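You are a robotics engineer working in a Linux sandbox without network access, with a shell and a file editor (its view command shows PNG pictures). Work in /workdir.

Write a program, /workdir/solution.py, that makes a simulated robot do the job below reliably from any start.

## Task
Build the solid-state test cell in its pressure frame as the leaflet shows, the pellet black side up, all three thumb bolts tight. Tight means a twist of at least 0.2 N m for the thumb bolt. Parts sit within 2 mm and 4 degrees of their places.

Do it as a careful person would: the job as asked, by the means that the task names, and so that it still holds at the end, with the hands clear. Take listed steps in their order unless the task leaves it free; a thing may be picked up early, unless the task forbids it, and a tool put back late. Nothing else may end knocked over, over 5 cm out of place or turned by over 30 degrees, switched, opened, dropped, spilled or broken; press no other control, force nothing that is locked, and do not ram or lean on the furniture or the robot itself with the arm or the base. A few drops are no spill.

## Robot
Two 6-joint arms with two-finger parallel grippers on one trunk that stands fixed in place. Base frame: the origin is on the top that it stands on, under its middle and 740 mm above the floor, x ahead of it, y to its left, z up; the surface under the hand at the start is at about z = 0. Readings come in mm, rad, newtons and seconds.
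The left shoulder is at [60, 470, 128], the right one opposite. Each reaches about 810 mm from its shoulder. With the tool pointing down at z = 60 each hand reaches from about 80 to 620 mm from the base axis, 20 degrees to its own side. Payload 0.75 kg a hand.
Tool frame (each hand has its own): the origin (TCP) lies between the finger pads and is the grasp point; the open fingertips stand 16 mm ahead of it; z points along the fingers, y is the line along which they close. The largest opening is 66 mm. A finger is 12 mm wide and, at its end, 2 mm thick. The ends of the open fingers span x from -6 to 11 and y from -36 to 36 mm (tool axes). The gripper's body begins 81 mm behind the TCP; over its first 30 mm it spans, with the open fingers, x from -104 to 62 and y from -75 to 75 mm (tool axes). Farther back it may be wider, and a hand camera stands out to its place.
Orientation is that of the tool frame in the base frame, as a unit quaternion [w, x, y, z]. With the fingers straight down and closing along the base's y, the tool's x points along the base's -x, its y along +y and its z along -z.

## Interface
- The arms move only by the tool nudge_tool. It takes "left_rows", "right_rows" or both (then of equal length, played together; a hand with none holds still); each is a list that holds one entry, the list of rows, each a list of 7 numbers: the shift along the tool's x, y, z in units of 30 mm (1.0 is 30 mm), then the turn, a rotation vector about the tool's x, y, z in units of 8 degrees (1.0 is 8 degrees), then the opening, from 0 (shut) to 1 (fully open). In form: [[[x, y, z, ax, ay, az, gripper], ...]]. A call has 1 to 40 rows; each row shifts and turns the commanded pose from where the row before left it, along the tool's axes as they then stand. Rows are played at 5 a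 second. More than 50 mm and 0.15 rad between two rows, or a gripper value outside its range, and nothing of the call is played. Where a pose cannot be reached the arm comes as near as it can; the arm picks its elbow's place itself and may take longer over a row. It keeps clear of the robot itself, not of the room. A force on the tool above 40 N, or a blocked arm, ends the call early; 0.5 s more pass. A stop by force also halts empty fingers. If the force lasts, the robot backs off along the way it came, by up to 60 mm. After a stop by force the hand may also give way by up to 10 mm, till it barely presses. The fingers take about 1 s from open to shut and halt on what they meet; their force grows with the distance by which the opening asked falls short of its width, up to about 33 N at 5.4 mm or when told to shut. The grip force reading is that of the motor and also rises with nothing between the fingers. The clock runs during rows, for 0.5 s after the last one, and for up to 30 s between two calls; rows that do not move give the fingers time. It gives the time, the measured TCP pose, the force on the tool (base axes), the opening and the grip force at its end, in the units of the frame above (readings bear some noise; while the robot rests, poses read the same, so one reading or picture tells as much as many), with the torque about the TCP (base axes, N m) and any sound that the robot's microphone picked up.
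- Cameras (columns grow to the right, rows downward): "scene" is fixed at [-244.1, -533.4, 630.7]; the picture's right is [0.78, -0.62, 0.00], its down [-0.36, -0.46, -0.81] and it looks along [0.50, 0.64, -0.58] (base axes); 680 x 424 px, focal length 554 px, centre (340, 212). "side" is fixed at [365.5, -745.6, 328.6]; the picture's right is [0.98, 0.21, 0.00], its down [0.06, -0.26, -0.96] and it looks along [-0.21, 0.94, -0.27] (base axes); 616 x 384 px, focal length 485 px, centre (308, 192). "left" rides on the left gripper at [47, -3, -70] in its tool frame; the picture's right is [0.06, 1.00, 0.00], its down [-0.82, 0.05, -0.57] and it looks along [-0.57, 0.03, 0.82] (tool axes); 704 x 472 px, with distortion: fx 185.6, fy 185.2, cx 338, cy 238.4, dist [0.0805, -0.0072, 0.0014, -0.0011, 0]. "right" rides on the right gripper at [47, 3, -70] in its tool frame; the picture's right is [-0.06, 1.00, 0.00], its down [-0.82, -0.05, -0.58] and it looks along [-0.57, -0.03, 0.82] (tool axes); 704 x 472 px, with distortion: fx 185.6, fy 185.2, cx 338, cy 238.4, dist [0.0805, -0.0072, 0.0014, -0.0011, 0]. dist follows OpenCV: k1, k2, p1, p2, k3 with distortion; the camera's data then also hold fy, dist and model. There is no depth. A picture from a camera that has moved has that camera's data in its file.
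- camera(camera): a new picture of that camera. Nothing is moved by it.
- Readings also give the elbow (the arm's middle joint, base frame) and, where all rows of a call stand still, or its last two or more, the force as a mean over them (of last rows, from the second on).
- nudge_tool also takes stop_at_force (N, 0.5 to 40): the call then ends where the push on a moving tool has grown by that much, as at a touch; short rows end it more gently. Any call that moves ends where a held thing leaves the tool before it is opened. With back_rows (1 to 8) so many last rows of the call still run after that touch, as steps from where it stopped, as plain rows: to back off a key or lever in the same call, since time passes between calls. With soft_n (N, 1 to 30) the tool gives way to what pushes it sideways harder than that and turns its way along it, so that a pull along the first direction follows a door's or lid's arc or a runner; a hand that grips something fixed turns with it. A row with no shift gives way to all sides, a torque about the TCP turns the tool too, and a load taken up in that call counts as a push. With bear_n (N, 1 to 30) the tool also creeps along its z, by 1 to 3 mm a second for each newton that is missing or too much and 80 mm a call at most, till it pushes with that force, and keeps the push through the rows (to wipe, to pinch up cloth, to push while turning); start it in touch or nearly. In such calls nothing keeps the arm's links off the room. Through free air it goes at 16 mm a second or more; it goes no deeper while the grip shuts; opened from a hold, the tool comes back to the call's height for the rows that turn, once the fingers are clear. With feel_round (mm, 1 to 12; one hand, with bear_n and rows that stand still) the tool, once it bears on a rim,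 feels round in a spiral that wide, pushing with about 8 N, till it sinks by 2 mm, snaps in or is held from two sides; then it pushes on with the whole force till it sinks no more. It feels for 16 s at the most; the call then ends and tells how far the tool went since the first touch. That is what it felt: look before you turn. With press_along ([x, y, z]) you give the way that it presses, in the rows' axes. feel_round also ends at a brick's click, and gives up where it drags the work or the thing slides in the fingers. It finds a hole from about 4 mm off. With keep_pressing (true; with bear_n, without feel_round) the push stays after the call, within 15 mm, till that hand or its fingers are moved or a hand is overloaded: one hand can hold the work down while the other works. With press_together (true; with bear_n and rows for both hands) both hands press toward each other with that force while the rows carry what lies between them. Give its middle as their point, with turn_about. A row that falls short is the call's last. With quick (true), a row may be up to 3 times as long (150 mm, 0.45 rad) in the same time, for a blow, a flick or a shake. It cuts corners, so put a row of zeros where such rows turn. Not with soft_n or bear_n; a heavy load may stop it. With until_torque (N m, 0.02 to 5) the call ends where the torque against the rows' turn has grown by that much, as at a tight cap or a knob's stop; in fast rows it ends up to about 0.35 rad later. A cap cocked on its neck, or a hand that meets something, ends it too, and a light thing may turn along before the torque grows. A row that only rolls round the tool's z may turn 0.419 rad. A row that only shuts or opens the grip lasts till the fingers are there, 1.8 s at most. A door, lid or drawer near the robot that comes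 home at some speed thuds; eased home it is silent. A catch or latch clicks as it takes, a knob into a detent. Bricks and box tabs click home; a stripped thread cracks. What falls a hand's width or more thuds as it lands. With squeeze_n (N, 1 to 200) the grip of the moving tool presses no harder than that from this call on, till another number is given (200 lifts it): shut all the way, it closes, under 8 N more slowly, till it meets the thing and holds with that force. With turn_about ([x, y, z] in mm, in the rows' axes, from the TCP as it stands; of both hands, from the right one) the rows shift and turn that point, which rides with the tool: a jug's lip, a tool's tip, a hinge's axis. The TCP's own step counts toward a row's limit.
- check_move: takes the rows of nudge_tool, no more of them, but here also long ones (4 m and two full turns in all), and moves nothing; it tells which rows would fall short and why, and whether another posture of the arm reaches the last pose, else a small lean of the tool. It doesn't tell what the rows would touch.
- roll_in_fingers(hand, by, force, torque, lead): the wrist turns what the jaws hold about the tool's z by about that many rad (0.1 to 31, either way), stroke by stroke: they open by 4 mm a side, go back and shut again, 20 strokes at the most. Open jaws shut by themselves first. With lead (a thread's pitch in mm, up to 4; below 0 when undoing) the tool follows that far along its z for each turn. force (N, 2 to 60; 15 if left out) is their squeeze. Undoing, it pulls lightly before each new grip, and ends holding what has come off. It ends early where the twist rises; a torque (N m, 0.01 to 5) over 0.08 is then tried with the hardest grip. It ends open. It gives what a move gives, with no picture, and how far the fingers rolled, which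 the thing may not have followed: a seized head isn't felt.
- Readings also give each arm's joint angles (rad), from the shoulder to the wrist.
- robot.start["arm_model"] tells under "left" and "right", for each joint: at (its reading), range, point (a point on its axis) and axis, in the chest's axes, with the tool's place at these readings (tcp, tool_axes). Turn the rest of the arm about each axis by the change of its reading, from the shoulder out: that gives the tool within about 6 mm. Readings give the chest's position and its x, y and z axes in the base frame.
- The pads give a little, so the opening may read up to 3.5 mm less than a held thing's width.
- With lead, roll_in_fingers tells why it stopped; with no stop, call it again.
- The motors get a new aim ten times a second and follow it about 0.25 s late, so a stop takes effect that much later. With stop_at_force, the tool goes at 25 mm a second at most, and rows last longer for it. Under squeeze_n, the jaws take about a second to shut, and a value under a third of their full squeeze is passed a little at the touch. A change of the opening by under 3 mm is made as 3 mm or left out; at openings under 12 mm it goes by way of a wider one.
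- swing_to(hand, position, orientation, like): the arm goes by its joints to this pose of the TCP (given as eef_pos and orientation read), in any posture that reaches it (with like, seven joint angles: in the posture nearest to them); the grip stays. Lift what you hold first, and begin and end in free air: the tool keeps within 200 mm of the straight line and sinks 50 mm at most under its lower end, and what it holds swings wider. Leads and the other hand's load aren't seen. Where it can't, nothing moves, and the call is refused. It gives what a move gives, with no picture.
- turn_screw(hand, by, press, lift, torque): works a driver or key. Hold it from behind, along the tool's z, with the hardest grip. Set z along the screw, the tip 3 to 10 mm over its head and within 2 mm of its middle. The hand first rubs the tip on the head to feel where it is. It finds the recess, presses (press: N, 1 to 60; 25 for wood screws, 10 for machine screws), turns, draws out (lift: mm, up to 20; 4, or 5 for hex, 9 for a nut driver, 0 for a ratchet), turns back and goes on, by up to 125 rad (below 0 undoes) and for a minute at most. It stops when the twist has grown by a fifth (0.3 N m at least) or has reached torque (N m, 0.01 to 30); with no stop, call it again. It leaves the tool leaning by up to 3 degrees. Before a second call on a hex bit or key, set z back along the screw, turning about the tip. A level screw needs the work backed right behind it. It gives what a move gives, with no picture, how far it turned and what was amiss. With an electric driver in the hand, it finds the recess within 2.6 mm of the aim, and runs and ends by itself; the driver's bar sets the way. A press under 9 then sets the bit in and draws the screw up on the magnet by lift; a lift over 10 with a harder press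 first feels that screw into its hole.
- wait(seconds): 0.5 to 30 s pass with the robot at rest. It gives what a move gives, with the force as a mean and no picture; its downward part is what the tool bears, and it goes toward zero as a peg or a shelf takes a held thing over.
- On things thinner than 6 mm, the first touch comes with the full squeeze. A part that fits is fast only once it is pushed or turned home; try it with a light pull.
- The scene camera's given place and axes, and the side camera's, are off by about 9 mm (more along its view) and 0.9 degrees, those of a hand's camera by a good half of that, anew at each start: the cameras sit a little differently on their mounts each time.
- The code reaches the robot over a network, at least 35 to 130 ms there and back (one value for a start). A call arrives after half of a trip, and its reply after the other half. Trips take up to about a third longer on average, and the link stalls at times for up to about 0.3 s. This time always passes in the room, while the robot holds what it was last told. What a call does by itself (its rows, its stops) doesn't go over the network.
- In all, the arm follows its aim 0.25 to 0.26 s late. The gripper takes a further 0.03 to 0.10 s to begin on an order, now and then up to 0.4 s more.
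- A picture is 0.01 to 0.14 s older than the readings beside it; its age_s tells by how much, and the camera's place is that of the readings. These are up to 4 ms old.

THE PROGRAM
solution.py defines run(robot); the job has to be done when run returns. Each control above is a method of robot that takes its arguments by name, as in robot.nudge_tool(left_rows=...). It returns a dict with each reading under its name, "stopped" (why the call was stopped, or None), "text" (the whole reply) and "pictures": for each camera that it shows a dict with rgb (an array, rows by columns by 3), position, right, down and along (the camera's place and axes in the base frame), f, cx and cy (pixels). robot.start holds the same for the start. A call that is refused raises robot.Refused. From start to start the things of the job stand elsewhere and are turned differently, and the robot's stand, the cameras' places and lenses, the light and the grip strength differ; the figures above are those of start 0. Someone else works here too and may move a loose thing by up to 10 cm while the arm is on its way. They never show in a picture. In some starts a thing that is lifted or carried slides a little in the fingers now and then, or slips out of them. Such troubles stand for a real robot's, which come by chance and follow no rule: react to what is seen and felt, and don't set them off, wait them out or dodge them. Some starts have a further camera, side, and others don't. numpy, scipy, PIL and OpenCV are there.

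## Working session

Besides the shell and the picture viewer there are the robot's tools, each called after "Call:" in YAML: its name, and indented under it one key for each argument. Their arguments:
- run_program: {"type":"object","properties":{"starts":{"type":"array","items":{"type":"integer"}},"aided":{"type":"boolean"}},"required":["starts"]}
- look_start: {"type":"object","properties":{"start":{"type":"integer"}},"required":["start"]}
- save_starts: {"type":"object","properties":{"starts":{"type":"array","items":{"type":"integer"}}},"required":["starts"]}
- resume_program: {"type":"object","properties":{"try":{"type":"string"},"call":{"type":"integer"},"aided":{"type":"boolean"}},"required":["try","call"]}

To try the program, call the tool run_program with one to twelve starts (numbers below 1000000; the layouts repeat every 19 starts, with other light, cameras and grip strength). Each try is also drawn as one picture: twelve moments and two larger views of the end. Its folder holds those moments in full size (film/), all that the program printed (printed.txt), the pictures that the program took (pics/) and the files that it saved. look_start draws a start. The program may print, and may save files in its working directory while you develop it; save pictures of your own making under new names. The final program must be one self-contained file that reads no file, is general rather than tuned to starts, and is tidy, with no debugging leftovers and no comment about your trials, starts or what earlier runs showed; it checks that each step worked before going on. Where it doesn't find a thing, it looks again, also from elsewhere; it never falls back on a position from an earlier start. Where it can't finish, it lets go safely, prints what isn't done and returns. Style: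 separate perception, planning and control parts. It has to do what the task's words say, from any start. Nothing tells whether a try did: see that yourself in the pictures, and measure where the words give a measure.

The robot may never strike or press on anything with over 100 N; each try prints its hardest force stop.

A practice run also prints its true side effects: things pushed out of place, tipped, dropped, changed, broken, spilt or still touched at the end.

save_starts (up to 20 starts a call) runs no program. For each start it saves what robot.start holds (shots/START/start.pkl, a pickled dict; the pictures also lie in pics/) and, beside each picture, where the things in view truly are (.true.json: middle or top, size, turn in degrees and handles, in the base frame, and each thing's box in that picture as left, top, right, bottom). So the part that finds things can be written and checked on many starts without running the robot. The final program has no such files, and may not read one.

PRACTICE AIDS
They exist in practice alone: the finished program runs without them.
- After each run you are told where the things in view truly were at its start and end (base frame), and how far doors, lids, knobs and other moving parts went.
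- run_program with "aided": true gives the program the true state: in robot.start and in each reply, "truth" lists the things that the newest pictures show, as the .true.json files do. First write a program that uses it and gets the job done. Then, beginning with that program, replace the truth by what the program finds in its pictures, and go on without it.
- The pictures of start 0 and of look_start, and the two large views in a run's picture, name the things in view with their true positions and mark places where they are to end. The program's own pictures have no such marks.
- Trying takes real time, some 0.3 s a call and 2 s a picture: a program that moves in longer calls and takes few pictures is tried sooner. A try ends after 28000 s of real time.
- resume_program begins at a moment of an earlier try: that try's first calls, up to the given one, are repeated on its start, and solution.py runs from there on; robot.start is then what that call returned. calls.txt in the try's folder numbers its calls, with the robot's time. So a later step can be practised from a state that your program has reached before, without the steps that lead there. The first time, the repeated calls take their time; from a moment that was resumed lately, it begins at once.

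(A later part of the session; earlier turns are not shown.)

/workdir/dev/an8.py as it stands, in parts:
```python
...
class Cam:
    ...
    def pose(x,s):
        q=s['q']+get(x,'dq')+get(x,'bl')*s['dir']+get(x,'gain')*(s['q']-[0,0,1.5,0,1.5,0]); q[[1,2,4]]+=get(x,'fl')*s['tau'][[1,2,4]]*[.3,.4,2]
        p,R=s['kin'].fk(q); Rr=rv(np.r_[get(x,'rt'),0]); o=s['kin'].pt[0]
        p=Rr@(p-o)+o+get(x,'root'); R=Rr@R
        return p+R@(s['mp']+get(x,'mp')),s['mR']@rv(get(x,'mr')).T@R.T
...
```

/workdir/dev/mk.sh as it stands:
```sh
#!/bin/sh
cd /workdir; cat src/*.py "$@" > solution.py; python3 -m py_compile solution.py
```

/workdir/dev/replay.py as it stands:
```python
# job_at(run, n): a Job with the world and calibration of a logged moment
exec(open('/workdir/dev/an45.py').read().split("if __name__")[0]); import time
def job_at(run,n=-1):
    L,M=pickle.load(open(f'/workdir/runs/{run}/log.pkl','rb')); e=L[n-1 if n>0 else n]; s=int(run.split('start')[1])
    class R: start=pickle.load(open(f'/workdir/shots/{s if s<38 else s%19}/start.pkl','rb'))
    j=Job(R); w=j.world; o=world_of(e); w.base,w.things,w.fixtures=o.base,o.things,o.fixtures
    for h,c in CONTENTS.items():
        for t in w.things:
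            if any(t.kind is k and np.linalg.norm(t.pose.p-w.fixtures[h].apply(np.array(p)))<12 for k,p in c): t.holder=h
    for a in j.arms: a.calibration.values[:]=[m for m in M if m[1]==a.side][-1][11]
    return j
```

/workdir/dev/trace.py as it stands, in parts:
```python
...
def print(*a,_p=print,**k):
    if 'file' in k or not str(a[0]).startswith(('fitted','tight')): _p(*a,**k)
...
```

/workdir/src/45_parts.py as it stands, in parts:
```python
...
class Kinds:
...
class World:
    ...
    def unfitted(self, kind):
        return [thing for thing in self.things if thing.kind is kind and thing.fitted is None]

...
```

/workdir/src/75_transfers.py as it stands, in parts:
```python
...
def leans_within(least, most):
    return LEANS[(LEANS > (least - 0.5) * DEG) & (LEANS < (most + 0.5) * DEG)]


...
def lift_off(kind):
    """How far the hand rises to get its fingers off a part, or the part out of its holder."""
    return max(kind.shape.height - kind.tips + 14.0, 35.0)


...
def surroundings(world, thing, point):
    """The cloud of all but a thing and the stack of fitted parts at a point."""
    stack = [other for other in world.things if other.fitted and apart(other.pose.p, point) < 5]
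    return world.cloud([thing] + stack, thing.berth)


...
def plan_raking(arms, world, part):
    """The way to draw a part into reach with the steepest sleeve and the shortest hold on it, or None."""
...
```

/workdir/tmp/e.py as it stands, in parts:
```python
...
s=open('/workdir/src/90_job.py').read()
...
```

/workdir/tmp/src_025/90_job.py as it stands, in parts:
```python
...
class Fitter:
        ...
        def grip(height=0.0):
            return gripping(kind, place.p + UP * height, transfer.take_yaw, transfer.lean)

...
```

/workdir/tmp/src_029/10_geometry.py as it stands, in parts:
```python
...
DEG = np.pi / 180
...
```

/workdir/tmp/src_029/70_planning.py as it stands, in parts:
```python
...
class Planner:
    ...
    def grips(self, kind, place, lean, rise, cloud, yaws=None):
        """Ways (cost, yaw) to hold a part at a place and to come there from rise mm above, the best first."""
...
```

View /workdir/tmp/z.png

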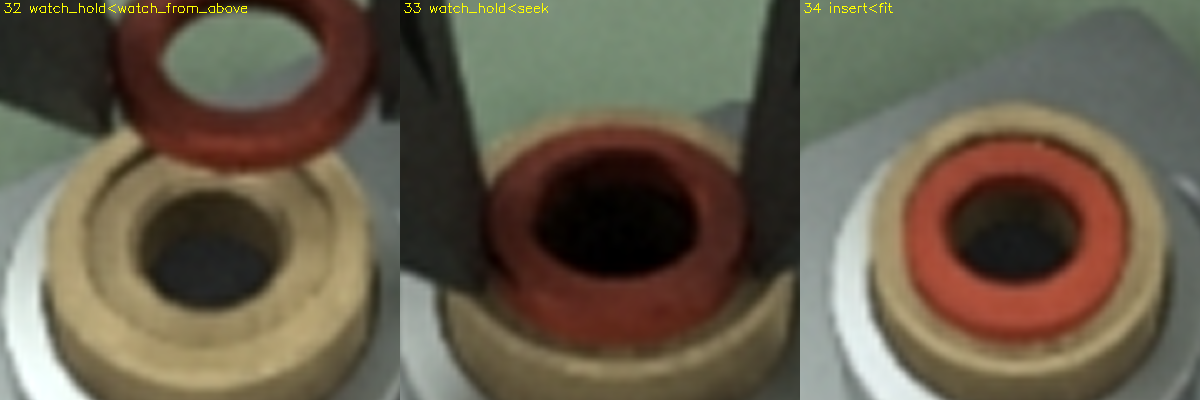

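```bash
cd /workdir; (python3 dev/plancheck.py 11 1 3 5 7 13 15 17 18 > tmp/pc1.txt 2>&1 &) ; timeout 560 python3 dev/plancheck.py 4 9 0 2 6 8 10 12 14 16 > tmp/pc2.txt 2>&1; cat tmp/pc1.txt tmp/pc2.txt | cut -c1-260; head -30 src/10_geometry.py
```

```text
11 - cup:l-20 pist:l-8 ring:r0 body:l8 Fl67> jack:l-12 pell:l-8 ring:l-8 pist:l-12 cap:l25 slee:r0 slee:r-8 Fr58> slee:r0 plat:r0 bolt:r0 bolt:r-8 bolt:r0 Tl0/180 Tr0/180 Tr15/90 24s
1 - cup:r-4 pist:l-4 ring:l-4 body:l-4 Fl35> jack:l16 pell:l-4 ring:l-4 pist:l-4 cap:r0 Fr40> slee:r8 slee:r0 slee:r0 plat:r16 bolt:r-4 bolt:r0 bolt:r0 Tr0/180 Tr0/180 Tr15/130 15s
3 - cup:l0 pist:l0 ring:l0 body:l0 jack:l0 pell:l0 ring:l0 pist:l0 cap:r0 slee:r4 slee:r0 slee:r0 plat:r-8 bolt:r12 bolt:r16 bolt:r0 Tl0/180 Tl0/180 Tl0/180 31s
5 - cup:l0 pist:l0 ring:l0 Fr30> body:r-12 jack:r0 pell:l0 ring:l0 pist:l0 cap:r0 slee:r0 slee:r0 slee:r0 plat:r0 bolt:r16 bolt:r0 bolt:r0 Tr0/180 Tl0/180 Tl0/180 25s
7 - cup:l0 pist:l-20 ring:l0 body:l0 jack:r0 pell:l0 ring:l0 pist:l0 cap:r0 slee:r12 slee:r0 slee:r0 plat:r0 bolt:r25 bolt:r4 bolt:r20 Tl0/180 Tl0/180 Tl0/180 86s
13 - cup:l0 Fl35> pist:l-8 ring:l0 body:l0 jack:l0 pell:l0 ring:l0 pist:l0 cap:l25 slee:r0 slee:r-4 slee:r0 plat:r0 bolt:r0 bolt:r-4 bolt:r0 Tr0/180 Tl0/180 Tr8/130 10s
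4 - cup:l4 pist:l4 ring:r0 Fl54> body:l12 jack:l20 pell:l8 ring:l8 pist:l8 cap:r0 RAKEr(60,35,45,yaw158) Fr58> slee:r0 slee:r0 slee:r0 plat:r12 bolt:r0 bolt:r0 bolt:r0 Tr0/180 Tr0/180 Tr0/180 26s
9 - RAKEr(78,45,60,yaw158) Fr58> cup:r-12 Fl48> pist:r16 ring:r4 body:l20 jack:r0 Fl0> pell:r12 ring:r16 pist:l20 cap:r0 Fr45> slee:r0 slee:r16 slee:r0 plat:r-4 bolt:r0 bolt:r16 bolt:r0 Tr0/180 Tr20/90 Tr0/180 28s
0 - cup:l0 pist:l0 ring:l0 Fl40> body:l-12 jack:r16 pell:l0 ring:l0 pist:l0 cap:r16 slee:l0 slee:r8 slee:l12 plat:r20 bolt:l4 bolt:l16 bolt:r30 Tl0/180 Tl0/180 Tl0/180 43s
2 - cup:l0 pist:l0 ring:l0 Fl30> body:l-12 jack:l0 pell:l0 ring:l0 pist:r0 cap:r0 Fr35> slee:r12 slee:r0 slee:r0 plat:r-12 bolt:r16 bolt:r16 bolt:r0 Tr0/180 Tl0/180 Tl0/180 54s
6 - cup:l0 pist:l-8 ring:l0 body:l20 jack:l0 pell:l0 ring:l0 pist:l-8 cap:r0 slee:r0 slee:r0 slee:r0 plat:r-20 bolt:r8 bolt:r8 bolt:r0 Tl0/180 Tl0/180 Tr0/180 15s
8 - cup:l-4 Fl35> pist:l-12 ring:l-4 body:l-4 jack:l-4 pell:l-4 ring:l-4 pist:l-4 cap:r-16 slee:l16 slee:r20 slee:r25 plat:r-16 bolt:l25 bolt:r30 bolt:r20 Tl20/110 Tl20/110 Tl0/180 36s
10 - cup:r-4 pist:l0 ring:l0 Fr30> body:r-12 jack:r0 pell:l4 ring:l4 pist:l4 cap:r20 slee:r8 slee:r0 slee:r0 plat:r0 bolt:r25 bolt:r20 bolt:r4 Tr0/180 Tl0/180 Tr0/180 31s
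12 - Fl58> cup:l-8 pist:r-20 ring:l-8 body:l-20 jack:l8 pell:l-8 ring:l-8 pist:l-8 cap:r20 slee:l16 slee:l20 slee:r8 plat:r20 bolt:l16 bolt:r25 bolt:r20 Tl15/110 Tl0/180 Tl30/100 31s
14 - cup:l0 pist:l20 ring:l0 body:l0 jack:l16 pell:l0 ring:l0 pist:l0 cap:r0 Fr40> slee:r8 slee:r0 slee:r0 plat:r-12 bolt:r25 bolt:r4 bolt:r8 Tr0/180 Tl0/180 Tl0/180 32s
16 - cup:l0 pist:l0 ring:l0 body:l0 jack:l20 pell:l0 ring:l0 pist:l0 cap:r20 slee:l35 slee:l45 slee:r8 plat:l8 bolt:r35 bolt:r40 bolt:r25 Tl0/180 Tl0/180 Tl0/180 27s
from contextlib import contextmanager
from dataclasses import dataclass, replace
from functools import cached_property, lru_cache
from itertools import chain, islice, product, takewhile

import cv2
import numpy as np
from scipy.optimize import least_squares
from scipy.spatial import ConvexHull, KDTree
from scipy.spatial.transform import Rotation

DEG = np.pi / 180
UP = np.array([0.0, 0.0, 1.0])


# =====================================================================
# Geometry
# =====================================================================

def rotation(vector):
    return cv2.Rodrigues(np.asarray(vector, float))[0]


def rotation_vector(matrix):
    return Rotation.from_matrix(matrix).as_rotvec()


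def rot_z(angle):
    c, s = np.cos(angle), np.sin(angle)
    return np.array([[c, -s, 0.0], [s, c, 0.0], [0.0, 0.0, 1.0]])
```

```bash
cd /workdir; cat > tmp/b1.py <<'E'
exec(open('/workdir/dev/replay.py').read())
L,M=pickle.load(open('runs/029_start125/log.pkl','rb'))
for t in (770,828,875,920):
  n=[e['n'] for e in L if e['t']<=t][-1]
  j=job_at('029_start125',n); w=j.world; plate=w.unfitted(Kinds.plate)[0]; r=j.arms[1]
  # sleeves in the frame
  print('t',t,'loose sleeves',len(w.unfitted(Kinds.sleeve)),[np.round(s.pose.p[:2]) for s in w.things if s.kind is Kinds.sleeve],plate.pose.p)
  for berth in (0,4,8):
    plate.berth=berth; t0=time.time(); cl=surroundings(w,plate,plate.pose.p)
    G={round(l/DEG):[round(y/DEG) for c,y in r.planner.grips(plate.kind,plate.pose,l,lift_off(plate.kind),cl)] for l in leans_within(20,70)}
    rk=plan_raking(j.arms,w,plate) if not any(G.values()) else 'n/a'
    print('  berth',berth,{k:v for k,v in G.items() if v},'rake',rk if rk in(None,'n/a') else (rk.grip.kind.tips,round(rk.slant/DEG),rk.pull,round(rk.yaw/DEG)),'%.0fs'%(time.time()-t0),flush=True)
E
timeout 500 python3 tmp/b1.py; cat tmp/pc1.txt | tail -3 | cut -c1-250
```

```text
t 770 loose sleeves 3 [array([ 164., -224.]), array([ 145., -272.]), array([ 125., -320.])] [ -33.44 -313.12    0.  ]
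  berth 0 {54: [201]} rake n/a 0s
  berth 4 {} rake None 3s
  berth 8 {} rake None 3s
t 828 loose sleeves 3 [array([ 164., -224.]), array([ 145., -273.]), array([ 125., -320.])] [ -33.44 -313.12    0.  ]
  berth 0 {54: [201]} rake n/a 0s
  berth 4 {} rake None 3s
  berth 8 {} rake None 3s
t 875 loose sleeves 2 [array([ 165., -224.]), array([215., -45.]), array([ 125., -320.])] [ -33.44 -313.12    0.  ]
  berth 0 {54: [201], 58: [206]} rake n/a 0s
  berth 4 {58: [206]} rake n/a 0s
  berth 8 {58: [206]} rake n/a 0s
t 920 loose sleeves 1 [array([137., -58.]), array([214., -44.]), array([ 125., -321.])] [ -33.44 -313.12    0.  ]
  berth 0 {54: [201], 58: [206], 61: [206], 63: [206], 65: [211]} rake n/a 0s
  berth 4 {58: [206], 61: [206], 63: [206], 65: [211]} rake n/a 0s
  berth 8 {58: [206], 61: [206], 63: [206], 65: [211]} rake n/a 0s
5 - cup:l0 pist:l0 ring:l0 Fr30> body:r-12 jack:r0 pell:l0 ring:l0 pist:l0 cap:r0 slee:r0 slee:r0 slee:r0 plat:r0 bolt:r16 bolt:r0 bolt:r0 Tr0/180 Tl0/180 Tl0/180 25s
7 - cup:l0 pist:l-20 ring:l0 body:l0 jack:r0 pell:l0 ring:l0 pist:l0 cap:r0 slee:r12 slee:r0 slee:r0 plat:r0 bolt:r25 bolt:r4 bolt:r20 Tl0/180 Tl0/180 Tl0/180 86s
13 - cup:l0 Fl35> pist:l-8 ring:l0 body:l0 jack:l0 pell:l0 ring:l0 pist:l0 cap:l25 slee:r0 slee:r-4 slee:r0 plat:r0 bolt:r0 bolt:r-4 bolt:r0 Tr0/180 Tl0/180 Tr8/130 10s
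```

```bash
cd /workdir; cat > src/00_head.py <<'E'
"""Builds the solid-state test cell in its pressure frame and tightens the three thumb bolts.

Perception fits the parts' outlines to the hand cameras' pictures; the same pictures give the arms' errors.
Planning chooses an arm, a grip and a free way for each part, and a stopover where it is hard to get at.
Control moves the soft arms, fits the parts in the leaflet's order and checks each one before going on.
Lengths are in mm and angles in rad, in the robot's base frame unless told otherwise.
"""

E
sh dev/mk.sh; python3 dev/lint.py | head -20; awk 'length>132{print FILENAME": "FNR": "length}' src/*.py; sleep 45; tail -3 tmp/pc1.txt | cut -c1-250; rm -rf tmp/src_035; cp -r src tmp/src_035; cp solution.py tmp/clean_035.py; sh dev/mk.sh dev/trace.py
```

```text
unused local middle in fit_pose
unused local spread in fit_pose
unused local centre in rests
unused local mount in misfits
unused local shape in find_fingertips
unused local doubt in find_fingertips
unused local probe in likeness
unused local spread in likeness
unused local yaws in search_fallen
unused local other in spot_base
unused local end in genexpr
unused local side in overview
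unused local lying in plan_fetch
unused local kind in plan_combing
unused local cloud in plan_combing
unused local cloud in plan_strokes
unused local places in paced
unused local found in missing_sleeves
unused local link in __init__
unused local fallen in fit
src/75_transfers.py: 141: 134
src/75_transfers.py: 243: 133
src/80_control.py: 143: 135
src/90_job.py: 239: 137
15 - cup:l-16 Fl58> pist:l-12 ring:l0 body:l0 jack:l0 pell:l0 ring:l0 pist:l0 cap:r4 slee:r25 slee:r8 slee:r0 plat:r12 bolt:r30 bolt:r25 bolt:r8 Tl0/180 Tl0/180 Tl0/180 180s
17 - cup:l-8 pist:r-8 ring:l-8 body:l-16 jack:l-8 pell:l-8 ring:l-8 pist:r8 cap:r-8 Fr58> slee:r-20 slee:r0 slee:r12 plat:r-12 bolt:r20 bolt:r4 bolt:r-4 Tl25/90 Tr15/130 Tl0/180 19s
18 - cup:l0 pist:l0 ring:l0 body:l8 jack:l4 pell:l4 ring:l4 pist:r0 cap:r0 slee:r0 slee:r0 slee:r0 plat:r8 bolt:r8 bolt:r12 bolt:r0 Tr0/180 Tr0/180 Tl0/180 11s
```

Call:
run_program:
  starts: [144,117,123,97,100,102,108,109,130,113,122,118]

```text
start 144: the program ran to its end; ended at 1924 s after 1398 calls; force stops 0; side effects: none; picture: runs/035_start144/film.png
truly, at the start (base frame, mm): pressure frame base middle [177.0, -76.0, 11.0], turned -170.0 degrees; white insulator cup middle [46.0, 242.0, 7.0], turned 150.0 degrees; steel piston middle [330.0, 239.0, 19.0], turned 158.0 degrees; seal ring middle [200.0, 114.0, 24.0], turned -90.0 degrees; cell body middle [229.0, 313.0, 19.0], turned -124.0 degrees; steel jacket middle [-66.0, 168.0, 12.0], turned 12.0 degrees; cell pellet middle [200.0, 158.0, 25.0], turned -90.0 degrees; seal ring middle [200.0, 68.0, 24.0], turned -90.0 degrees; brass piston middle [104.0, 138.0, 12.0], turned 173.0 degrees; black insulator cap middle [87.0, 44.0, 7.0], turned 110.0 degrees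; pressure plate middle [-37.0, -327.0, 14.0], turned 175.0 degrees; spacer sleeve middle [161.0, -227.0, 54.0], turned -112.0 degrees; spacer sleeve middle [141.0, -275.0, 54.0], turned -112.0 degrees; spacer sleeve middle [122.0, -323.0, 54.0], turned -112.0 degrees; thumb bolt middle [204.0, -245.0, 63.0], turned -112.0 degrees; thumb bolt middle [186.0, -295.0, 63.0], turned -112.0 degrees
truly, at the end (base frame, mm): pressure frame base middle [177.0, -76.0, 11.0], turned -170.0 degrees; white insulator cup middle [177.0, -76.0, 24.0], turned -149.0 degrees; steel piston middle [177.0, -77.0, 46.0], turned -171.0 degrees; seal ring middle [177.0, -77.0, 80.0], turned -4.0 degrees; cell body middle [177.0, -77.0, 61.0], turned -49.0 degrees; steel jacket middle [177.0, -77.0, 60.0], turned 97.0 degrees; cell pellet middle [177.0, -77.0, 68.0], turned 20.0 degrees; seal ring middle [177.0, -76.0, 41.0], turned -149.0 degrees; brass piston middle [177.0, -76.0, 83.0], turned -158.0 degrees; black insulator cap middle [177.0, -76.0, 98.0], turned 124.0 degrees; pressure plate middle [166.0, -72.0, 115.0], turned 70.0 degrees; spacer sleeve middle [134.0, -61.0, 61.0], turned 124.0 degrees; spacer sleeve middle [184.0, -120.0, 61.0], turned -143.0 degrees; thumb bolt middle [135.0, -60.0, 69.0], turned 100.0 degrees; thumb bolt middle [185.0, -120.0, 69.0], turned 22.0 degrees; thumb bolt middle [211.0, -47.0, 69.0], turned 36.0 degrees
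trouble: the right arm has fallen short
trouble: the pressure plate is not where it was

start 117: the program ran to its end; ended at 1728 s after 1373 calls; force stops 0; side effects: none; picture: runs/035_start117/film.png
truly, at the start (base frame, mm): pressure frame base middle [225.0, 6.0, 11.0], turned 49.0 degrees; white insulator cup middle [320.0, 415.0, 7.0], turned -26.0 degrees; steel piston middle [211.0, 314.0, 19.0], turned -75.0 degrees; seal ring middle [363.0, 198.0, 24.0], turned -99.0 degrees; cell body middle [195.0, 160.0, 19.0], turned 62.0 degrees; steel jacket middle [362.0, 51.0, 12.0], turned -13.0 degrees; cell pellet middle [370.0, 242.0, 25.0], turned -99.0 degrees; seal ring middle [355.0, 153.0, 24.0], turned -99.0 degrees; brass piston middle [526.0, 305.0, 12.0], turned 107.0 degrees; black insulator cap middle [358.0, -66.0, 7.0], turned -93.0 degrees; pressure plate middle [69.0, -268.0, 14.0], turned 82.0 degrees; spacer sleeve middle [272.0, -136.0, 54.0], turned -113.0 degrees; spacer sleeve middle [252.0, -184.0, 54.0], turned -113.0 degrees; spacer sleeve middle [231.0, -232.0, 54.0], turned -113.0 degrees; thumb bolt middle [315.0, -155.0, 63.0], turned -113.0 degrees; thumb bolt middle [296.0, -204.0, 63.0], turned -113.0 degrees
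truly, at the end (base frame, mm): pressure frame base middle [225.0, 6.0, 11.0], turned 49.0 degrees; white insulator cup middle [225.0, 6.0, 24.0], turned -52.0 degrees; steel piston middle [224.0, 6.0, 46.0], turned -98.0 degrees; cell body middle [224.0, 7.0, 61.0], turned 50.0 degrees; steel jacket middle [224.0, 7.0, 60.0], turned -26.0 degrees; brass piston middle [224.0, 6.0, 83.0], turned -25.0 degrees; black insulator cap middle [225.0, 6.0, 98.0], turned -69.0 degrees; pressure plate middle [223.0, -5.0, 115.0], turned 169.0 degrees; spacer sleeve middle [217.0, -38.0, 61.0], turned -33.0 degrees; spacer sleeve middle [267.0, 21.0, 61.0], turned -66.0 degrees; spacer sleeve middle [191.0, 35.0, 61.0], turned 20.0 degrees; thumb bolt middle [216.0, -38.0, 69.0], turned 105.0 degrees; thumb bolt middle [268.0, 21.0, 69.0], turned 31.0 degrees; thumb bolt middle [191.0, 35.0, 69.0], turned 35.0 degrees; notepad middle [518.0, -550.0, 4.0], turned -95.0 degrees; cell parts board middle [366.0, 221.0, 13.0], turned -100.0 degrees

start 123: the program ran to its end; ended at 2045 s after 1455 calls; force stops 0; side effects: none; picture: runs/035_start123/film.png
truly, at the start (base frame, mm): pressure frame base middle [154.0, -108.0, 11.0], turned -153.0 degrees; white insulator cup middle [-72.0, -84.0, 7.0], turned -56.0 degrees; steel piston middle [-20.0, 182.0, 19.0], turned -12.0 degrees; seal ring middle [271.0, 113.0, 24.0], turned -123.0 degrees; cell body middle [112.0, 31.0, 19.0], turned 114.0 degrees; steel jacket middle [292.0, -43.0, 12.0], turned -162.0 degrees; cell pellet middle [295.0, 150.0, 25.0], turned -123.0 degrees; seal ring middle [246.0, 74.0, 24.0], turned -123.0 degrees; brass piston middle [466.0, 100.0, 12.0], turned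 166.0 degrees; black insulator cap middle [357.0, -233.0, 7.0], turned 158.0 degrees; pressure plate middle [4.0, -306.0, 14.0], turned -52.0 degrees; spacer sleeve middle [254.0, -355.0, 54.0], turned -102.0 degrees; spacer sleeve middle [244.0, -406.0, 54.0], turned -102.0 degrees; spacer sleeve middle [233.0, -457.0, 54.0], turned -102.0 degrees; thumb bolt middle [300.0, -365.0, 63.0], turned -102.0 degrees; thumb bolt middle [291.0, -418.0, 63.0], turned -102.0 degrees
truly, at the end (base frame, mm): pressure frame base middle [154.0, -108.0, 11.0], turned -153.0 degrees; white insulator cup middle [154.0, -108.0, 24.0], turned -21.0 degrees; steel piston middle [154.0, -108.0, 46.0], turned -179.0 degrees; seal ring middle [154.0, -108.0, 80.0], turned -95.0 degrees; cell body middle [154.0, -108.0, 61.0], turned 141.0 degrees; steel jacket middle [154.0, -107.0, 60.0], turned 135.0 degrees; seal ring middle [154.0, -108.0, 41.0], turned -63.0 degrees; brass piston middle [154.0, -108.0, 83.0], turned 106.0 degrees; black insulator cap middle [154.0, -108.0, 98.0], turned 10.0 degrees; pressure plate middle [159.0, -118.0, 115.0], turned -153.0 degrees; spacer sleeve middle [109.0, -106.0, 61.0], turned 43.0 degrees; spacer sleeve middle [178.0, -70.0, 61.0], turned -52.0 degrees; spacer sleeve middle [174.0, -148.0, 61.0], turned -11.0 degrees; thumb bolt middle [174.0, -149.0, 69.0], turned 78.0 degrees; thumb bolt middle [109.0, -106.0, 69.0], turned 146.0 degrees; thumb bolt middle [178.0, -71.0, 69.0], turned 94.0 degrees
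trouble: the right arm was stopped: stopped in row 16 (right hand): the held thing left the tool; the commanded pose is now the measured one

start 97: the program ran to its end; ended at 1646 s after 1197 calls; force stops 0; side effects: none; picture: runs/035_start97/film.png
truly, at the start (base frame, mm): pressure frame base middle [210.0, 23.0, 11.0], turned -77.0 degrees; white insulator cup middle [164.0, 289.0, 7.0], turned 29.0 degrees; steel piston middle [454.0, 232.0, 19.0], turned 30.0 degrees; seal ring middle [300.0, 216.0, 24.0], turned -72.0 degrees; cell body middle [36.0, 155.0, 19.0], turned -61.0 degrees; steel jacket middle [373.0, 9.0, 12.0], turned 177.0 degrees; cell pellet middle [286.0, 257.0, 25.0], turned -72.0 degrees; seal ring middle [315.0, 172.0, 24.0], turned -72.0 degrees; brass piston middle [271.0, -115.0, 12.0], turned 139.0 degrees; black insulator cap middle [204.0, -120.0, 7.0], turned 102.0 degrees; pressure plate middle [9.0, -246.0, 14.0], turned 172.0 degrees; spacer sleeve middle [273.0, -213.0, 54.0], turned -78.0 degrees; spacer sleeve middle [283.0, -263.0, 54.0], turned -78.0 degrees; spacer sleeve middle [293.0, -314.0, 54.0], turned -78.0 degrees; thumb bolt middle [318.0, -204.0, 63.0], turned -78.0 degrees; thumb bolt middle [331.0, -255.0, 63.0], turned -78.0 degrees
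truly, at the end (base frame, mm): pressure frame base middle [211.0, 23.0, 11.0], turned -78.0 degrees; white insulator cup middle [211.0, 23.0, 24.0], turned -1.0 degrees; steel piston middle [211.0, 23.0, 46.0], turned -46.0 degrees; seal ring middle [211.0, 23.0, 80.0], turned -105.0 degrees; cell body middle [211.0, 23.0, 61.0], turned -107.0 degrees; steel jacket middle [211.0, 22.0, 60.0], turned 161.0 degrees; cell pellet middle [211.0, 23.0, 68.0], turned -106.0 degrees; seal ring middle [211.0, 22.0, 41.0], turned -102.0 degrees; brass piston middle [211.0, 22.0, 83.0], turned 138.0 degrees; black insulator cap middle [210.0, 22.0, 98.0], turned 130.0 degrees; pressure plate middle [207.0, 12.0, 115.0], turned 162.0 degrees; spacer sleeve middle [197.0, -20.0, 61.0], turned -34.0 degrees; spacer sleeve middle [255.0, 33.0, 61.0], turned -79.0 degrees; spacer sleeve middle [180.0, 57.0, 61.0], turned 10.0 degrees; thumb bolt middle [197.0, -20.0, 69.0], turned 74.0 degrees; thumb bolt middle [255.0, 33.0, 69.0], turned 72.0 degrees

start 100: the program ran to its end; ended at 1613 s after 1183 calls; force stops 0; side effects: none; picture: runs/035_start100/film.png
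truly, at the start (base frame, mm): pressure frame base middle [272.0, -32.0, 11.0], turned 102.0 degrees; white insulator cup middle [465.0, 249.0, 7.0], turned 84.0 degrees; steel piston middle [276.0, 159.0, 19.0], turned 139.0 degrees; seal ring middle [362.0, 171.0, 24.0], turned -98.0 degrees; cell body middle [88.0, -14.0, 19.0], turned 101.0 degrees; steel jacket middle [416.0, -26.0, 12.0], turned 80.0 degrees; cell pellet middle [368.0, 214.0, 25.0], turned -98.0 degrees; seal ring middle [356.0, 125.0, 24.0], turned -98.0 degrees; brass piston middle [360.0, 350.0, 12.0], turned 35.0 degrees; black insulator cap middle [195.0, -163.0, 7.0], turned -104.0 degrees; pressure plate middle [220.0, -365.0, 14.0], turned 133.0 degrees; spacer sleeve middle [352.0, -193.0, 54.0], turned -69.0 degrees; spacer sleeve middle [371.0, -242.0, 54.0], turned -69.0 degrees; spacer sleeve middle [389.0, -291.0, 54.0], turned -69.0 degrees; thumb bolt middle [396.0, -177.0, 63.0], turned -69.0 degrees; thumb bolt middle [417.0, -226.0, 63.0], turned -69.0 degrees
truly, at the end (base frame, mm): pressure frame base middle [272.0, -32.0, 11.0], turned 102.0 degrees; white insulator cup middle [272.0, -32.0, 24.0], turned 23.0 degrees; steel piston middle [272.0, -32.0, 46.0], turned 136.0 degrees; seal ring middle [273.0, -32.0, 80.0], turned -117.0 degrees; cell body middle [273.0, -32.0, 61.0], turned -5.0 degrees; steel jacket middle [273.0, -32.0, 60.0], turned 95.0 degrees; seal ring middle [272.0, -32.0, 41.0], turned -117.0 degrees; brass piston middle [273.0, -32.0, 83.0], turned -9.0 degrees; black insulator cap middle [273.0, -32.0, 98.0], turned -128.0 degrees; pressure plate middle [279.0, -40.0, 115.0], turned -138.0 degrees; spacer sleeve middle [302.0, -66.0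, 61.0], turned 19.0 degrees; spacer sleeve middle [228.0, -41.0, 61.0], turned -73.0 degrees; spacer sleeve middle [286.0, 11.0, 61.0], turned -43.0 degrees; thumb bolt middle [302.0, -66.0, 69.0], turned -11.0 degrees; thumb bolt middle [228.0, -41.0, 69.0], turned 81.0 degrees; thumb bolt middle [286.0, 11.0, 69.0], turned 52.0 degrees

start 102: the program ran to its end; ended at 1824 s after 1347 calls; force stops 0; side effects: none; picture: runs/035_start102/film.png
truly, at the start (base frame, mm): pressure frame base middle [284.0, 17.0, 11.0], turned 18.0 degrees; white insulator cup middle [163.0, 204.0, 7.0], turned -90.0 degrees; steel piston middle [46.0, 234.0, 19.0], turned 22.0 degrees; seal ring middle [319.0, 189.0, 24.0], turned -96.0 degrees; cell body middle [233.0, 276.0, 19.0], turned -80.0 degrees; steel jacket middle [406.0, -18.0, 12.0], turned 135.0 degrees; cell pellet middle [324.0, 233.0, 25.0], turned -96.0 degrees; seal ring middle [315.0, 144.0, 24.0], turned -96.0 degrees; brass piston middle [433.0, 380.0, 12.0], turned 176.0 degrees; black insulator cap middle [183.0, -143.0, 7.0], turned -101.0 degrees; pressure plate middle [241.0, -295.0, 14.0], turned 20.0 degrees; spacer sleeve middle [385.0, -119.0, 54.0], turned -92.0 degrees; spacer sleeve middle [383.0, -171.0, 54.0], turned -92.0 degrees; spacer sleeve middle [382.0, -223.0, 54.0], turned -92.0 degrees; thumb bolt middle [432.0, -121.0, 63.0], turned -92.0 degrees; thumb bolt middle [432.0, -174.0, 63.0], turned -92.0 degrees
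truly, at the end (base frame, mm): pressure frame base middle [284.0, 17.0, 11.0], turned 19.0 degrees; white insulator cup middle [284.0, 17.0, 24.0], turned -72.0 degrees; steel piston middle [283.0, 17.0, 46.0], turned -4.0 degrees; seal ring middle [283.0, 16.0, 80.0], turned -115.0 degrees; cell body middle [283.0, 17.0, 61.0], turned -94.0 degrees; steel jacket middle [283.0, 17.0, 60.0], turned 136.0 degrees; seal ring middle [283.0, 17.0, 41.0], turned -108.0 degrees; brass piston middle [283.0, 16.0, 83.0], turned -72.0 degrees; black insulator cap middle [283.0, 16.0, 98.0], turned -104.0 degrees; pressure plate middle [280.0, 27.0, 115.0], turned 18.0 degrees; spacer sleeve middle [328.0, 8.0, 61.0], turned 57.0 degrees; spacer sleeve middle [254.0, -16.0, 61.0], turned -48.0 degrees; spacer sleeve middle [270.0, 60.0, 61.0], turned -180.0 degrees; thumb bolt middle [254.0, -17.0, 69.0], turned -4.0 degrees; thumb bolt middle [328.0, 8.0, 69.0], turned -108.0 degrees; thumb bolt middle [269.0, 60.0, 69.0], turned 57.0 degrees
trouble: the left arm was stopped: stopped in row 5 (left hand): the held thing left the tool; the commanded pose is now the measured one

start 108: the program ran to its end; ended at 1779 s after 1245 calls; force stops 0; side effects: none; picture: runs/035_start108/film.png
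truly, at the start (base frame, mm): pressure frame base middle [199.0, -55.0, 11.0], turned -5.0 degrees; white insulator cup middle [182.0, 82.0, 7.0], turned 103.0 degrees; steel piston middle [29.0, 151.0, 19.0], turned 45.0 degrees; seal ring middle [328.0, 121.0, 24.0], turned -94.0 degrees; cell body middle [210.0, 350.0, 19.0], turned -123.0 degrees; steel jacket middle [226.0, 205.0, 12.0], turned 130.0 degrees; cell pellet middle [331.0, 165.0, 25.0], turned -94.0 degrees; seal ring middle [326.0, 75.0, 24.0], turned -94.0 degrees; brass piston middle [200.0, 281.0, 12.0], turned -8.0 degrees; black insulator cap middle [81.0, 81.0, 7.0], turned -151.0 degrees; pressure plate middle [149.0, -204.0, 14.0], turned 100.0 degrees; spacer sleeve middle [304.0, -225.0, 54.0], turned -95.0 degrees; spacer sleeve middle [299.0, -277.0, 54.0], turned -95.0 degrees; spacer sleeve middle [295.0, -329.0, 54.0], turned -95.0 degrees; thumb bolt middle [350.0, -230.0, 63.0], turned -95.0 degrees; thumb bolt middle [348.0, -282.0, 63.0], turned -95.0 degrees
truly, at the end (base frame, mm): pressure frame base middle [199.0, -56.0, 11.0], turned -5.0 degrees; white insulator cup middle [199.0, -56.0, 24.0], turned 111.0 degrees; steel piston middle [199.0, -56.0, 46.0], turned 75.0 degrees; cell body middle [199.0, -56.0, 61.0], turned -94.0 degrees; steel jacket middle [199.0, -56.0, 60.0], turned 174.0 degrees; brass piston middle [199.0, -56.0, 83.0], turned 38.0 degrees; black insulator cap middle [199.0, -56.0, 98.0], turned -92.0 degrees; pressure plate middle [189.0, -60.0, 115.0], turned 115.0 degrees; spacer sleeve middle [158.0, -74.0, 61.0], turned -64.0 degrees; spacer sleeve middle [236.0, -81.0, 61.0], turned 27.0 degrees; spacer sleeve middle [203.0, -11.0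, 61.0], turned -33.0 degrees; thumb bolt middle [236.0, -81.0, 69.0], turned 30.0 degrees; thumb bolt middle [203.0, -11.0, 69.0], turned 63.0 degrees; thumb bolt middle [158.0, -75.0, 69.0], turned -43.0 degrees; notepad middle [468.0, -650.0, 4.0], turned -95.0 degrees; bolt holder middle [323.0, -279.0, 15.0], turned -95.0 degrees
trouble: the white cup is not where it was

start 109: the program ran to its end; ended at 1735 s after 1268 calls; force stops 0; side effects: none; picture: runs/035_start109/film.png
truly, at the start (base frame, mm): pressure frame base middle [296.0, 0.0, 11.0], turned 107.0 degrees; white insulator cup middle [171.0, 311.0, 7.0], turned -58.0 degrees; steel piston middle [73.0, 161.0, 19.0], turned 34.0 degrees; seal ring middle [304.0, 169.0, 24.0], turned -77.0 degrees; cell body middle [398.0, 270.0, 19.0], turned -111.0 degrees; steel jacket middle [132.0, 18.0, 12.0], turned 0.0 degrees; cell pellet middle [294.0, 212.0, 25.0], turned -77.0 degrees; seal ring middle [315.0, 125.0, 24.0], turned -77.0 degrees; brass piston middle [275.0, 335.0, 12.0], turned 178.0 degrees; black insulator cap middle [185.0, -221.0, 7.0], turned 34.0 degrees; pressure plate middle [1.0, -208.0, 14.0], turned -136.0 degrees; spacer sleeve middle [257.0, -120.0, 54.0], turned -87.0 degrees; spacer sleeve middle [259.0, -172.0, 54.0], turned -87.0 degrees; spacer sleeve middle [262.0, -224.0, 54.0], turned -87.0 degrees; thumb bolt middle [303.0, -118.0, 63.0], turned -87.0 degrees; thumb bolt middle [308.0, -171.0, 63.0], turned -87.0 degrees
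truly, at the end (base frame, mm): pressure frame base middle [295.0, 0.0, 11.0], turned 107.0 degrees; white insulator cup middle [295.0, 0.0, 24.0], turned 19.0 degrees; steel piston middle [295.0, 0.0, 46.0], turned 19.0 degrees; seal ring middle [295.0, 0.0, 80.0], turned -93.0 degrees; cell body middle [295.0, 0.0, 61.0], turned -79.0 degrees; steel jacket middle [294.0, 0.0, 60.0], turned 106.0 degrees; seal ring middle [295.0, -1.0, 41.0], turned -48.0 degrees; brass piston middle [295.0, 0.0, 83.0], turned 148.0 degrees; black insulator cap middle [295.0, 0.0, 98.0], turned -117.0 degrees; pressure plate middle [285.0, -3.0, 115.0], turned 107.0 degrees; spacer sleeve middle [328.0, -31.0, 61.0], turned 17.0 degrees; spacer sleeve middle [252.0, -13.0, 61.0], turned -73.0 degrees; spacer sleeve middle [306.0, 44.0, 61.0], turned -52.0 degrees; thumb bolt middle [328.0, -31.0, 69.0], turned 22.0 degrees; thumb bolt middle [252.0, -13.0, 69.0], turned 61.0 degrees; thumb bolt middle [306.0, 44.0, 69.0], turned 50.0 degrees
trouble: the left arm was stopped: stopped in row 6 (left hand): the held thing left the tool; the commanded pose is now the measured one
trouble: the left arm was stopped: stopped in row 6 (left hand): the held thing left the tool; the commanded pose is now the measured one

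start 130: the program ran to its end; ended at 1638 s after 1173 calls; force stops 0; side effects: none; picture: runs/035_start130/film.png
truly, at the start (base frame, mm): pressure frame base middle [262.0, 109.0, 11.0], turned -61.0 degrees; white insulator cup middle [334.0, 270.0, 7.0], turned -84.0 degrees; steel piston middle [246.0, 250.0, 19.0], turned -103.0 degrees; seal ring middle [406.0, 235.0, 24.0], turned -88.0 degrees; cell body middle [181.0, 277.0, 19.0], turned -125.0 degrees; steel jacket middle [111.0, 49.0, 12.0], turned 99.0 degrees; cell pellet middle [404.0, 279.0, 25.0], turned -88.0 degrees; seal ring middle [408.0, 189.0, 24.0], turned -88.0 degrees; brass piston middle [405.0, 397.0, 12.0], turned 85.0 degrees; black insulator cap middle [303.0, -245.0, 7.0], turned -87.0 degrees; pressure plate middle [253.0, -94.0, 14.0], turned 176.0 degrees; spacer sleeve middle [400.0, -106.0, 54.0], turned -93.0 degrees; spacer sleeve middle [397.0, -158.0, 54.0], turned -93.0 degrees; spacer sleeve middle [394.0, -210.0, 54.0], turned -93.0 degrees; thumb bolt middle [446.0, -110.0, 63.0], turned -93.0 degrees; thumb bolt middle [445.0, -162.0, 63.0], turned -93.0 degrees
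truly, at the end (base frame, mm): pressure frame base middle [263.0, 109.0, 11.0], turned -60.0 degrees; white insulator cup middle [263.0, 109.0, 24.0], turned -127.0 degrees; steel piston middle [263.0, 109.0, 46.0], turned -148.0 degrees; seal ring middle [263.0, 109.0, 80.0], turned -117.0 degrees; cell body middle [263.0, 109.0, 61.0], turned -123.0 degrees; steel jacket middle [263.0, 109.0, 60.0], turned -154.0 degrees; seal ring middle [263.0, 109.0, 41.0], turned -101.0 degrees; brass piston middle [263.0, 109.0, 83.0], turned 42.0 degrees; black insulator cap middle [263.0, 109.0, 98.0], turned -45.0 degrees; pressure plate middle [263.0, 98.0, 115.0], turned 179.0 degrees; spacer sleeve middle [224.0, 132.0, 61.0], turned -97.0 degrees; spacer sleeve middle [302.0, 131.0, 61.0], turned -140.0 degrees; spacer sleeve middle [262.0, 64.0, 61.0], turned -47.0 degrees; thumb bolt middle [302.0, 131.0, 69.0], turned 22.0 degrees; thumb bolt middle [262.0, 64.0, 69.0], turned 13.0 degrees; thumb bolt middle [224.0, 132.0, 69.0], turned 72.0 degrees
trouble: the steel piston is not where it was

start 113: the program ran to its end; ended at 907 s after 749 calls; force stops 0; side effects: none; picture: runs/035_start113/film.png
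truly, at the start (base frame, mm): pressure frame base middle [289.0, -37.0, 11.0], turned -72.0 degrees; white insulator cup middle [311.0, 106.0, 7.0], turned 154.0 degrees; steel piston middle [186.0, 224.0, 19.0], turned 162.0 degrees; seal ring middle [415.0, 170.0, 24.0], turned -87.0 degrees; cell body middle [153.0, 14.0, 19.0], turned 52.0 degrees; steel jacket middle [415.0, 13.0, 12.0], turned 165.0 degrees; cell pellet middle [412.0, 214.0, 25.0], turned -87.0 degrees; seal ring middle [417.0, 125.0, 24.0], turned -87.0 degrees; brass piston middle [414.0, -90.0, 12.0], turned 146.0 degrees; black insulator cap middle [235.0, -265.0, 7.0], turned -159.0 degrees; pressure plate middle [124.0, -109.0, 14.0], turned 20.0 degrees; spacer sleeve middle [390.0, -207.0, 54.0], turned -89.0 degrees; spacer sleeve middle [391.0, -259.0, 54.0], turned -89.0 degrees; spacer sleeve middle [392.0, -311.0, 54.0], turned -89.0 degrees; thumb bolt middle [437.0, -207.0, 63.0], turned -89.0 degrees; thumb bolt middle [440.0, -260.0, 63.0], turned -89.0 degrees
truly, at the end (base frame, mm): pressure frame base middle [289.0, -37.0, 11.0], turned -72.0 degrees; white insulator cup middle [289.0, -37.0, 24.0], turned 155.0 degrees; steel piston middle [289.0, -37.0, 46.0], turned 165.0 degrees; seal ring middle [415.0, 170.0, 24.0], turned -87.0 degrees; cell body middle [289.0, -36.0, 62.0], turned 108.0 degrees; steel jacket middle [289.0, -36.0, 61.0], turned 151.0 degrees; cell pellet middle [289.0, -36.0, 71.0], turned 85.0 degrees; seal ring middle [289.0, -36.0, 41.0], turned -101.0 degrees; brass piston middle [414.0, -90.0, 12.0], turned 146.0 degrees; black insulator cap middle [235.0, -265.0, 7.0], turned -159.0 degrees; pressure plate middle [124.0, -109.0,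 14.0], turned 20.0 degrees; spacer sleeve middle [390.0, -207.0, 54.0], turned -89.0 degrees; spacer sleeve middle [391.0, -259.0, 54.0], turned -89.0 degrees; spacer sleeve middle [392.0, -311.0, 54.0], turned -89.0 degrees; thumb bolt middle [437.0, -207.0, 63.0], turned -89.0 degrees; thumb bolt middle [440.0, -260.0, 63.0], turned -89.0 degrees
trouble: the left arm was stopped: stopped in row 23 (left hand): the held thing left the tool; the commanded pose is now the measured one
trouble: the pellet is not where it was
trouble: the pellet is not where it was
trouble: the pellet is not where it was
trouble: the pellet is not where it was
trouble: the pellet is not where it was
trouble: the pellet is not where it was
trouble: the pellet is not where it was
trouble: the pellet is not where it was
Stopped because the pellet is not where it was. Not done: fit the pellet, fit the upper seal ring, fit the brass piston, fit the black cap, fit the spacer sleeve, fit the spacer sleeve, fit the spacer sleeve, fit the pressure plate, fit the thumb bolt, fit the thumb bolt, fit the thumb bolt, tighten a thumb bolt, tighten a thumb bolt, tighten a thumb bolt.

start 122: the program ran to its end; ended at 1963 s after 1405 calls; force stops 0; side effects: none; picture: runs/035_start122/film.png
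truly, at the start (base frame, mm): pressure frame base middle [146.0, 86.0, 11.0], turned -75.0 degrees; white insulator cup middle [160.0, 229.0, 7.0], turned 72.0 degrees; steel piston middle [10.0, 266.0, 19.0], turned -155.0 degrees; seal ring middle [307.0, 248.0, 24.0], turned -100.0 degrees; cell body middle [347.0, 135.0, 19.0], turned -3.0 degrees; steel jacket middle [187.0, -59.0, 12.0], turned 45.0 degrees; cell pellet middle [314.0, 291.0, 25.0], turned -100.0 degrees; seal ring middle [299.0, 202.0, 24.0], turned -100.0 degrees; brass piston middle [217.0, 360.0, 12.0], turned -55.0 degrees; black insulator cap middle [248.0, -319.0, 7.0], turned -162.0 degrees; pressure plate middle [134.0, -254.0, 14.0], turned 46.0 degrees; spacer sleeve middle [315.0, -76.0, 54.0], turned -90.0 degrees; spacer sleeve middle [315.0, -128.0, 54.0], turned -90.0 degrees; spacer sleeve middle [315.0, -180.0, 54.0], turned -90.0 degrees; thumb bolt middle [361.0, -77.0, 63.0], turned -90.0 degrees; thumb bolt middle [363.0, -129.0, 63.0], turned -90.0 degrees
truly, at the end (base frame, mm): pressure frame base middle [146.0, 86.0, 11.0], turned -76.0 degrees; white insulator cup middle [146.0, 86.0, 24.0], turned 132.0 degrees; steel piston middle [146.0, 86.0, 46.0], turned 177.0 degrees; seal ring middle [146.0, 86.0, 80.0], turned -70.0 degrees; cell body middle [146.0, 86.0, 61.0], turned 42.0 degrees; steel jacket middle [146.0, 86.0, 60.0], turned -1.0 degrees; seal ring middle [146.0, 86.0, 41.0], turned -70.0 degrees; brass piston middle [146.0, 86.0, 83.0], turned -41.0 degrees; black insulator cap middle [146.0, 86.0, 98.0], turned 153.0 degrees; pressure plate middle [157.0, 88.0, 115.0], turned -76.0 degrees; spacer sleeve middle [114.0, 117.0, 61.0], turned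 107.0 degrees; spacer sleeve middle [134.0, 42.0, 61.0], turned -17.0 degrees; spacer sleeve middle [190.0, 97.0, 61.0], turned 105.0 degrees; thumb bolt middle [115.0, 118.0, 69.0], turned -44.0 degrees; thumb bolt middle [190.0, 97.0, 69.0], turned 65.0 degrees; thumb bolt middle [134.0, 42.0, 69.0], turned 115.0 degrees
trouble: the right arm was stopped: stopped in row 15 (right hand): the held thing left the tool; the commanded pose is now the measured one

start 118: the program ran to its end; ended at 1841 s after 1377 calls; force stops 0; side effects: none; picture: runs/035_start118/film.png
truly, at the start (base frame, mm): pressure frame base middle [210.0, -86.0, 11.0], turned 147.0 degrees; white insulator cup middle [186.0, 81.0, 7.0], turned -14.0 degrees; steel piston middle [192.0, 316.0, 19.0], turned -7.0 degrees; seal ring middle [273.0, 89.0, 24.0], turned -91.0 degrees; cell body middle [-49.0, 221.0, 19.0], turned 150.0 degrees; steel jacket middle [74.0, 168.0, 12.0], turned -168.0 degrees; cell pellet middle [274.0, 133.0, 25.0], turned -91.0 degrees; seal ring middle [272.0, 43.0, 24.0], turned -91.0 degrees; brass piston middle [159.0, 165.0, 12.0], turned -6.0 degrees; black insulator cap middle [410.0, -360.0, 7.0], turned 177.0 degrees; pressure plate middle [-74.0, -165.0, 14.0], turned -109.0 degrees; spacer sleeve middle [232.0, -226.0, 54.0], turned -99.0 degrees; spacer sleeve middle [224.0, -278.0, 54.0], turned -99.0 degrees; spacer sleeve middle [215.0, -329.0, 54.0], turned -99.0 degrees; thumb bolt middle [278.0, -234.0, 63.0], turned -99.0 degrees; thumb bolt middle [271.0, -287.0, 63.0], turned -99.0 degrees
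truly, at the end (base frame, mm): pressure frame base middle [210.0, -86.0, 11.0], turned 146.0 degrees; white insulator cup middle [210.0, -86.0, 24.0], turned -16.0 degrees; steel piston middle [210.0, -87.0, 46.0], turned -39.0 degrees; seal ring middle [210.0, -87.0, 80.0], turned -106.0 degrees; cell body middle [210.0, -87.0, 61.0], turned -110.0 degrees; steel jacket middle [210.0, -87.0, 60.0], turned -80.0 degrees; seal ring middle [210.0, -87.0, 41.0], turned -108.0 degrees; brass piston middle [210.0, -87.0, 83.0], turned -7.0 degrees; black insulator cap middle [210.0, -87.0, 98.0], turned -80.0 degrees; pressure plate middle [221.0, -87.0, 115.0], turned -94.0 degrees; spacer sleeve middle [185.0, -124.0, 61.0], turned -41.0 degrees; spacer sleeve middle [255.0, -89.0, 61.0], turned -83.0 degrees; spacer sleeve middle [190.0, -46.0, 61.0], turned -12.0 degrees; thumb bolt middle [190.0, -46.0, 69.0], turned 49.0 degrees; thumb bolt middle [185.0, -124.0, 69.0], turned 36.0 degrees; thumb bolt middle [255.0, -89.0, 69.0], turned 37.0 degrees
```

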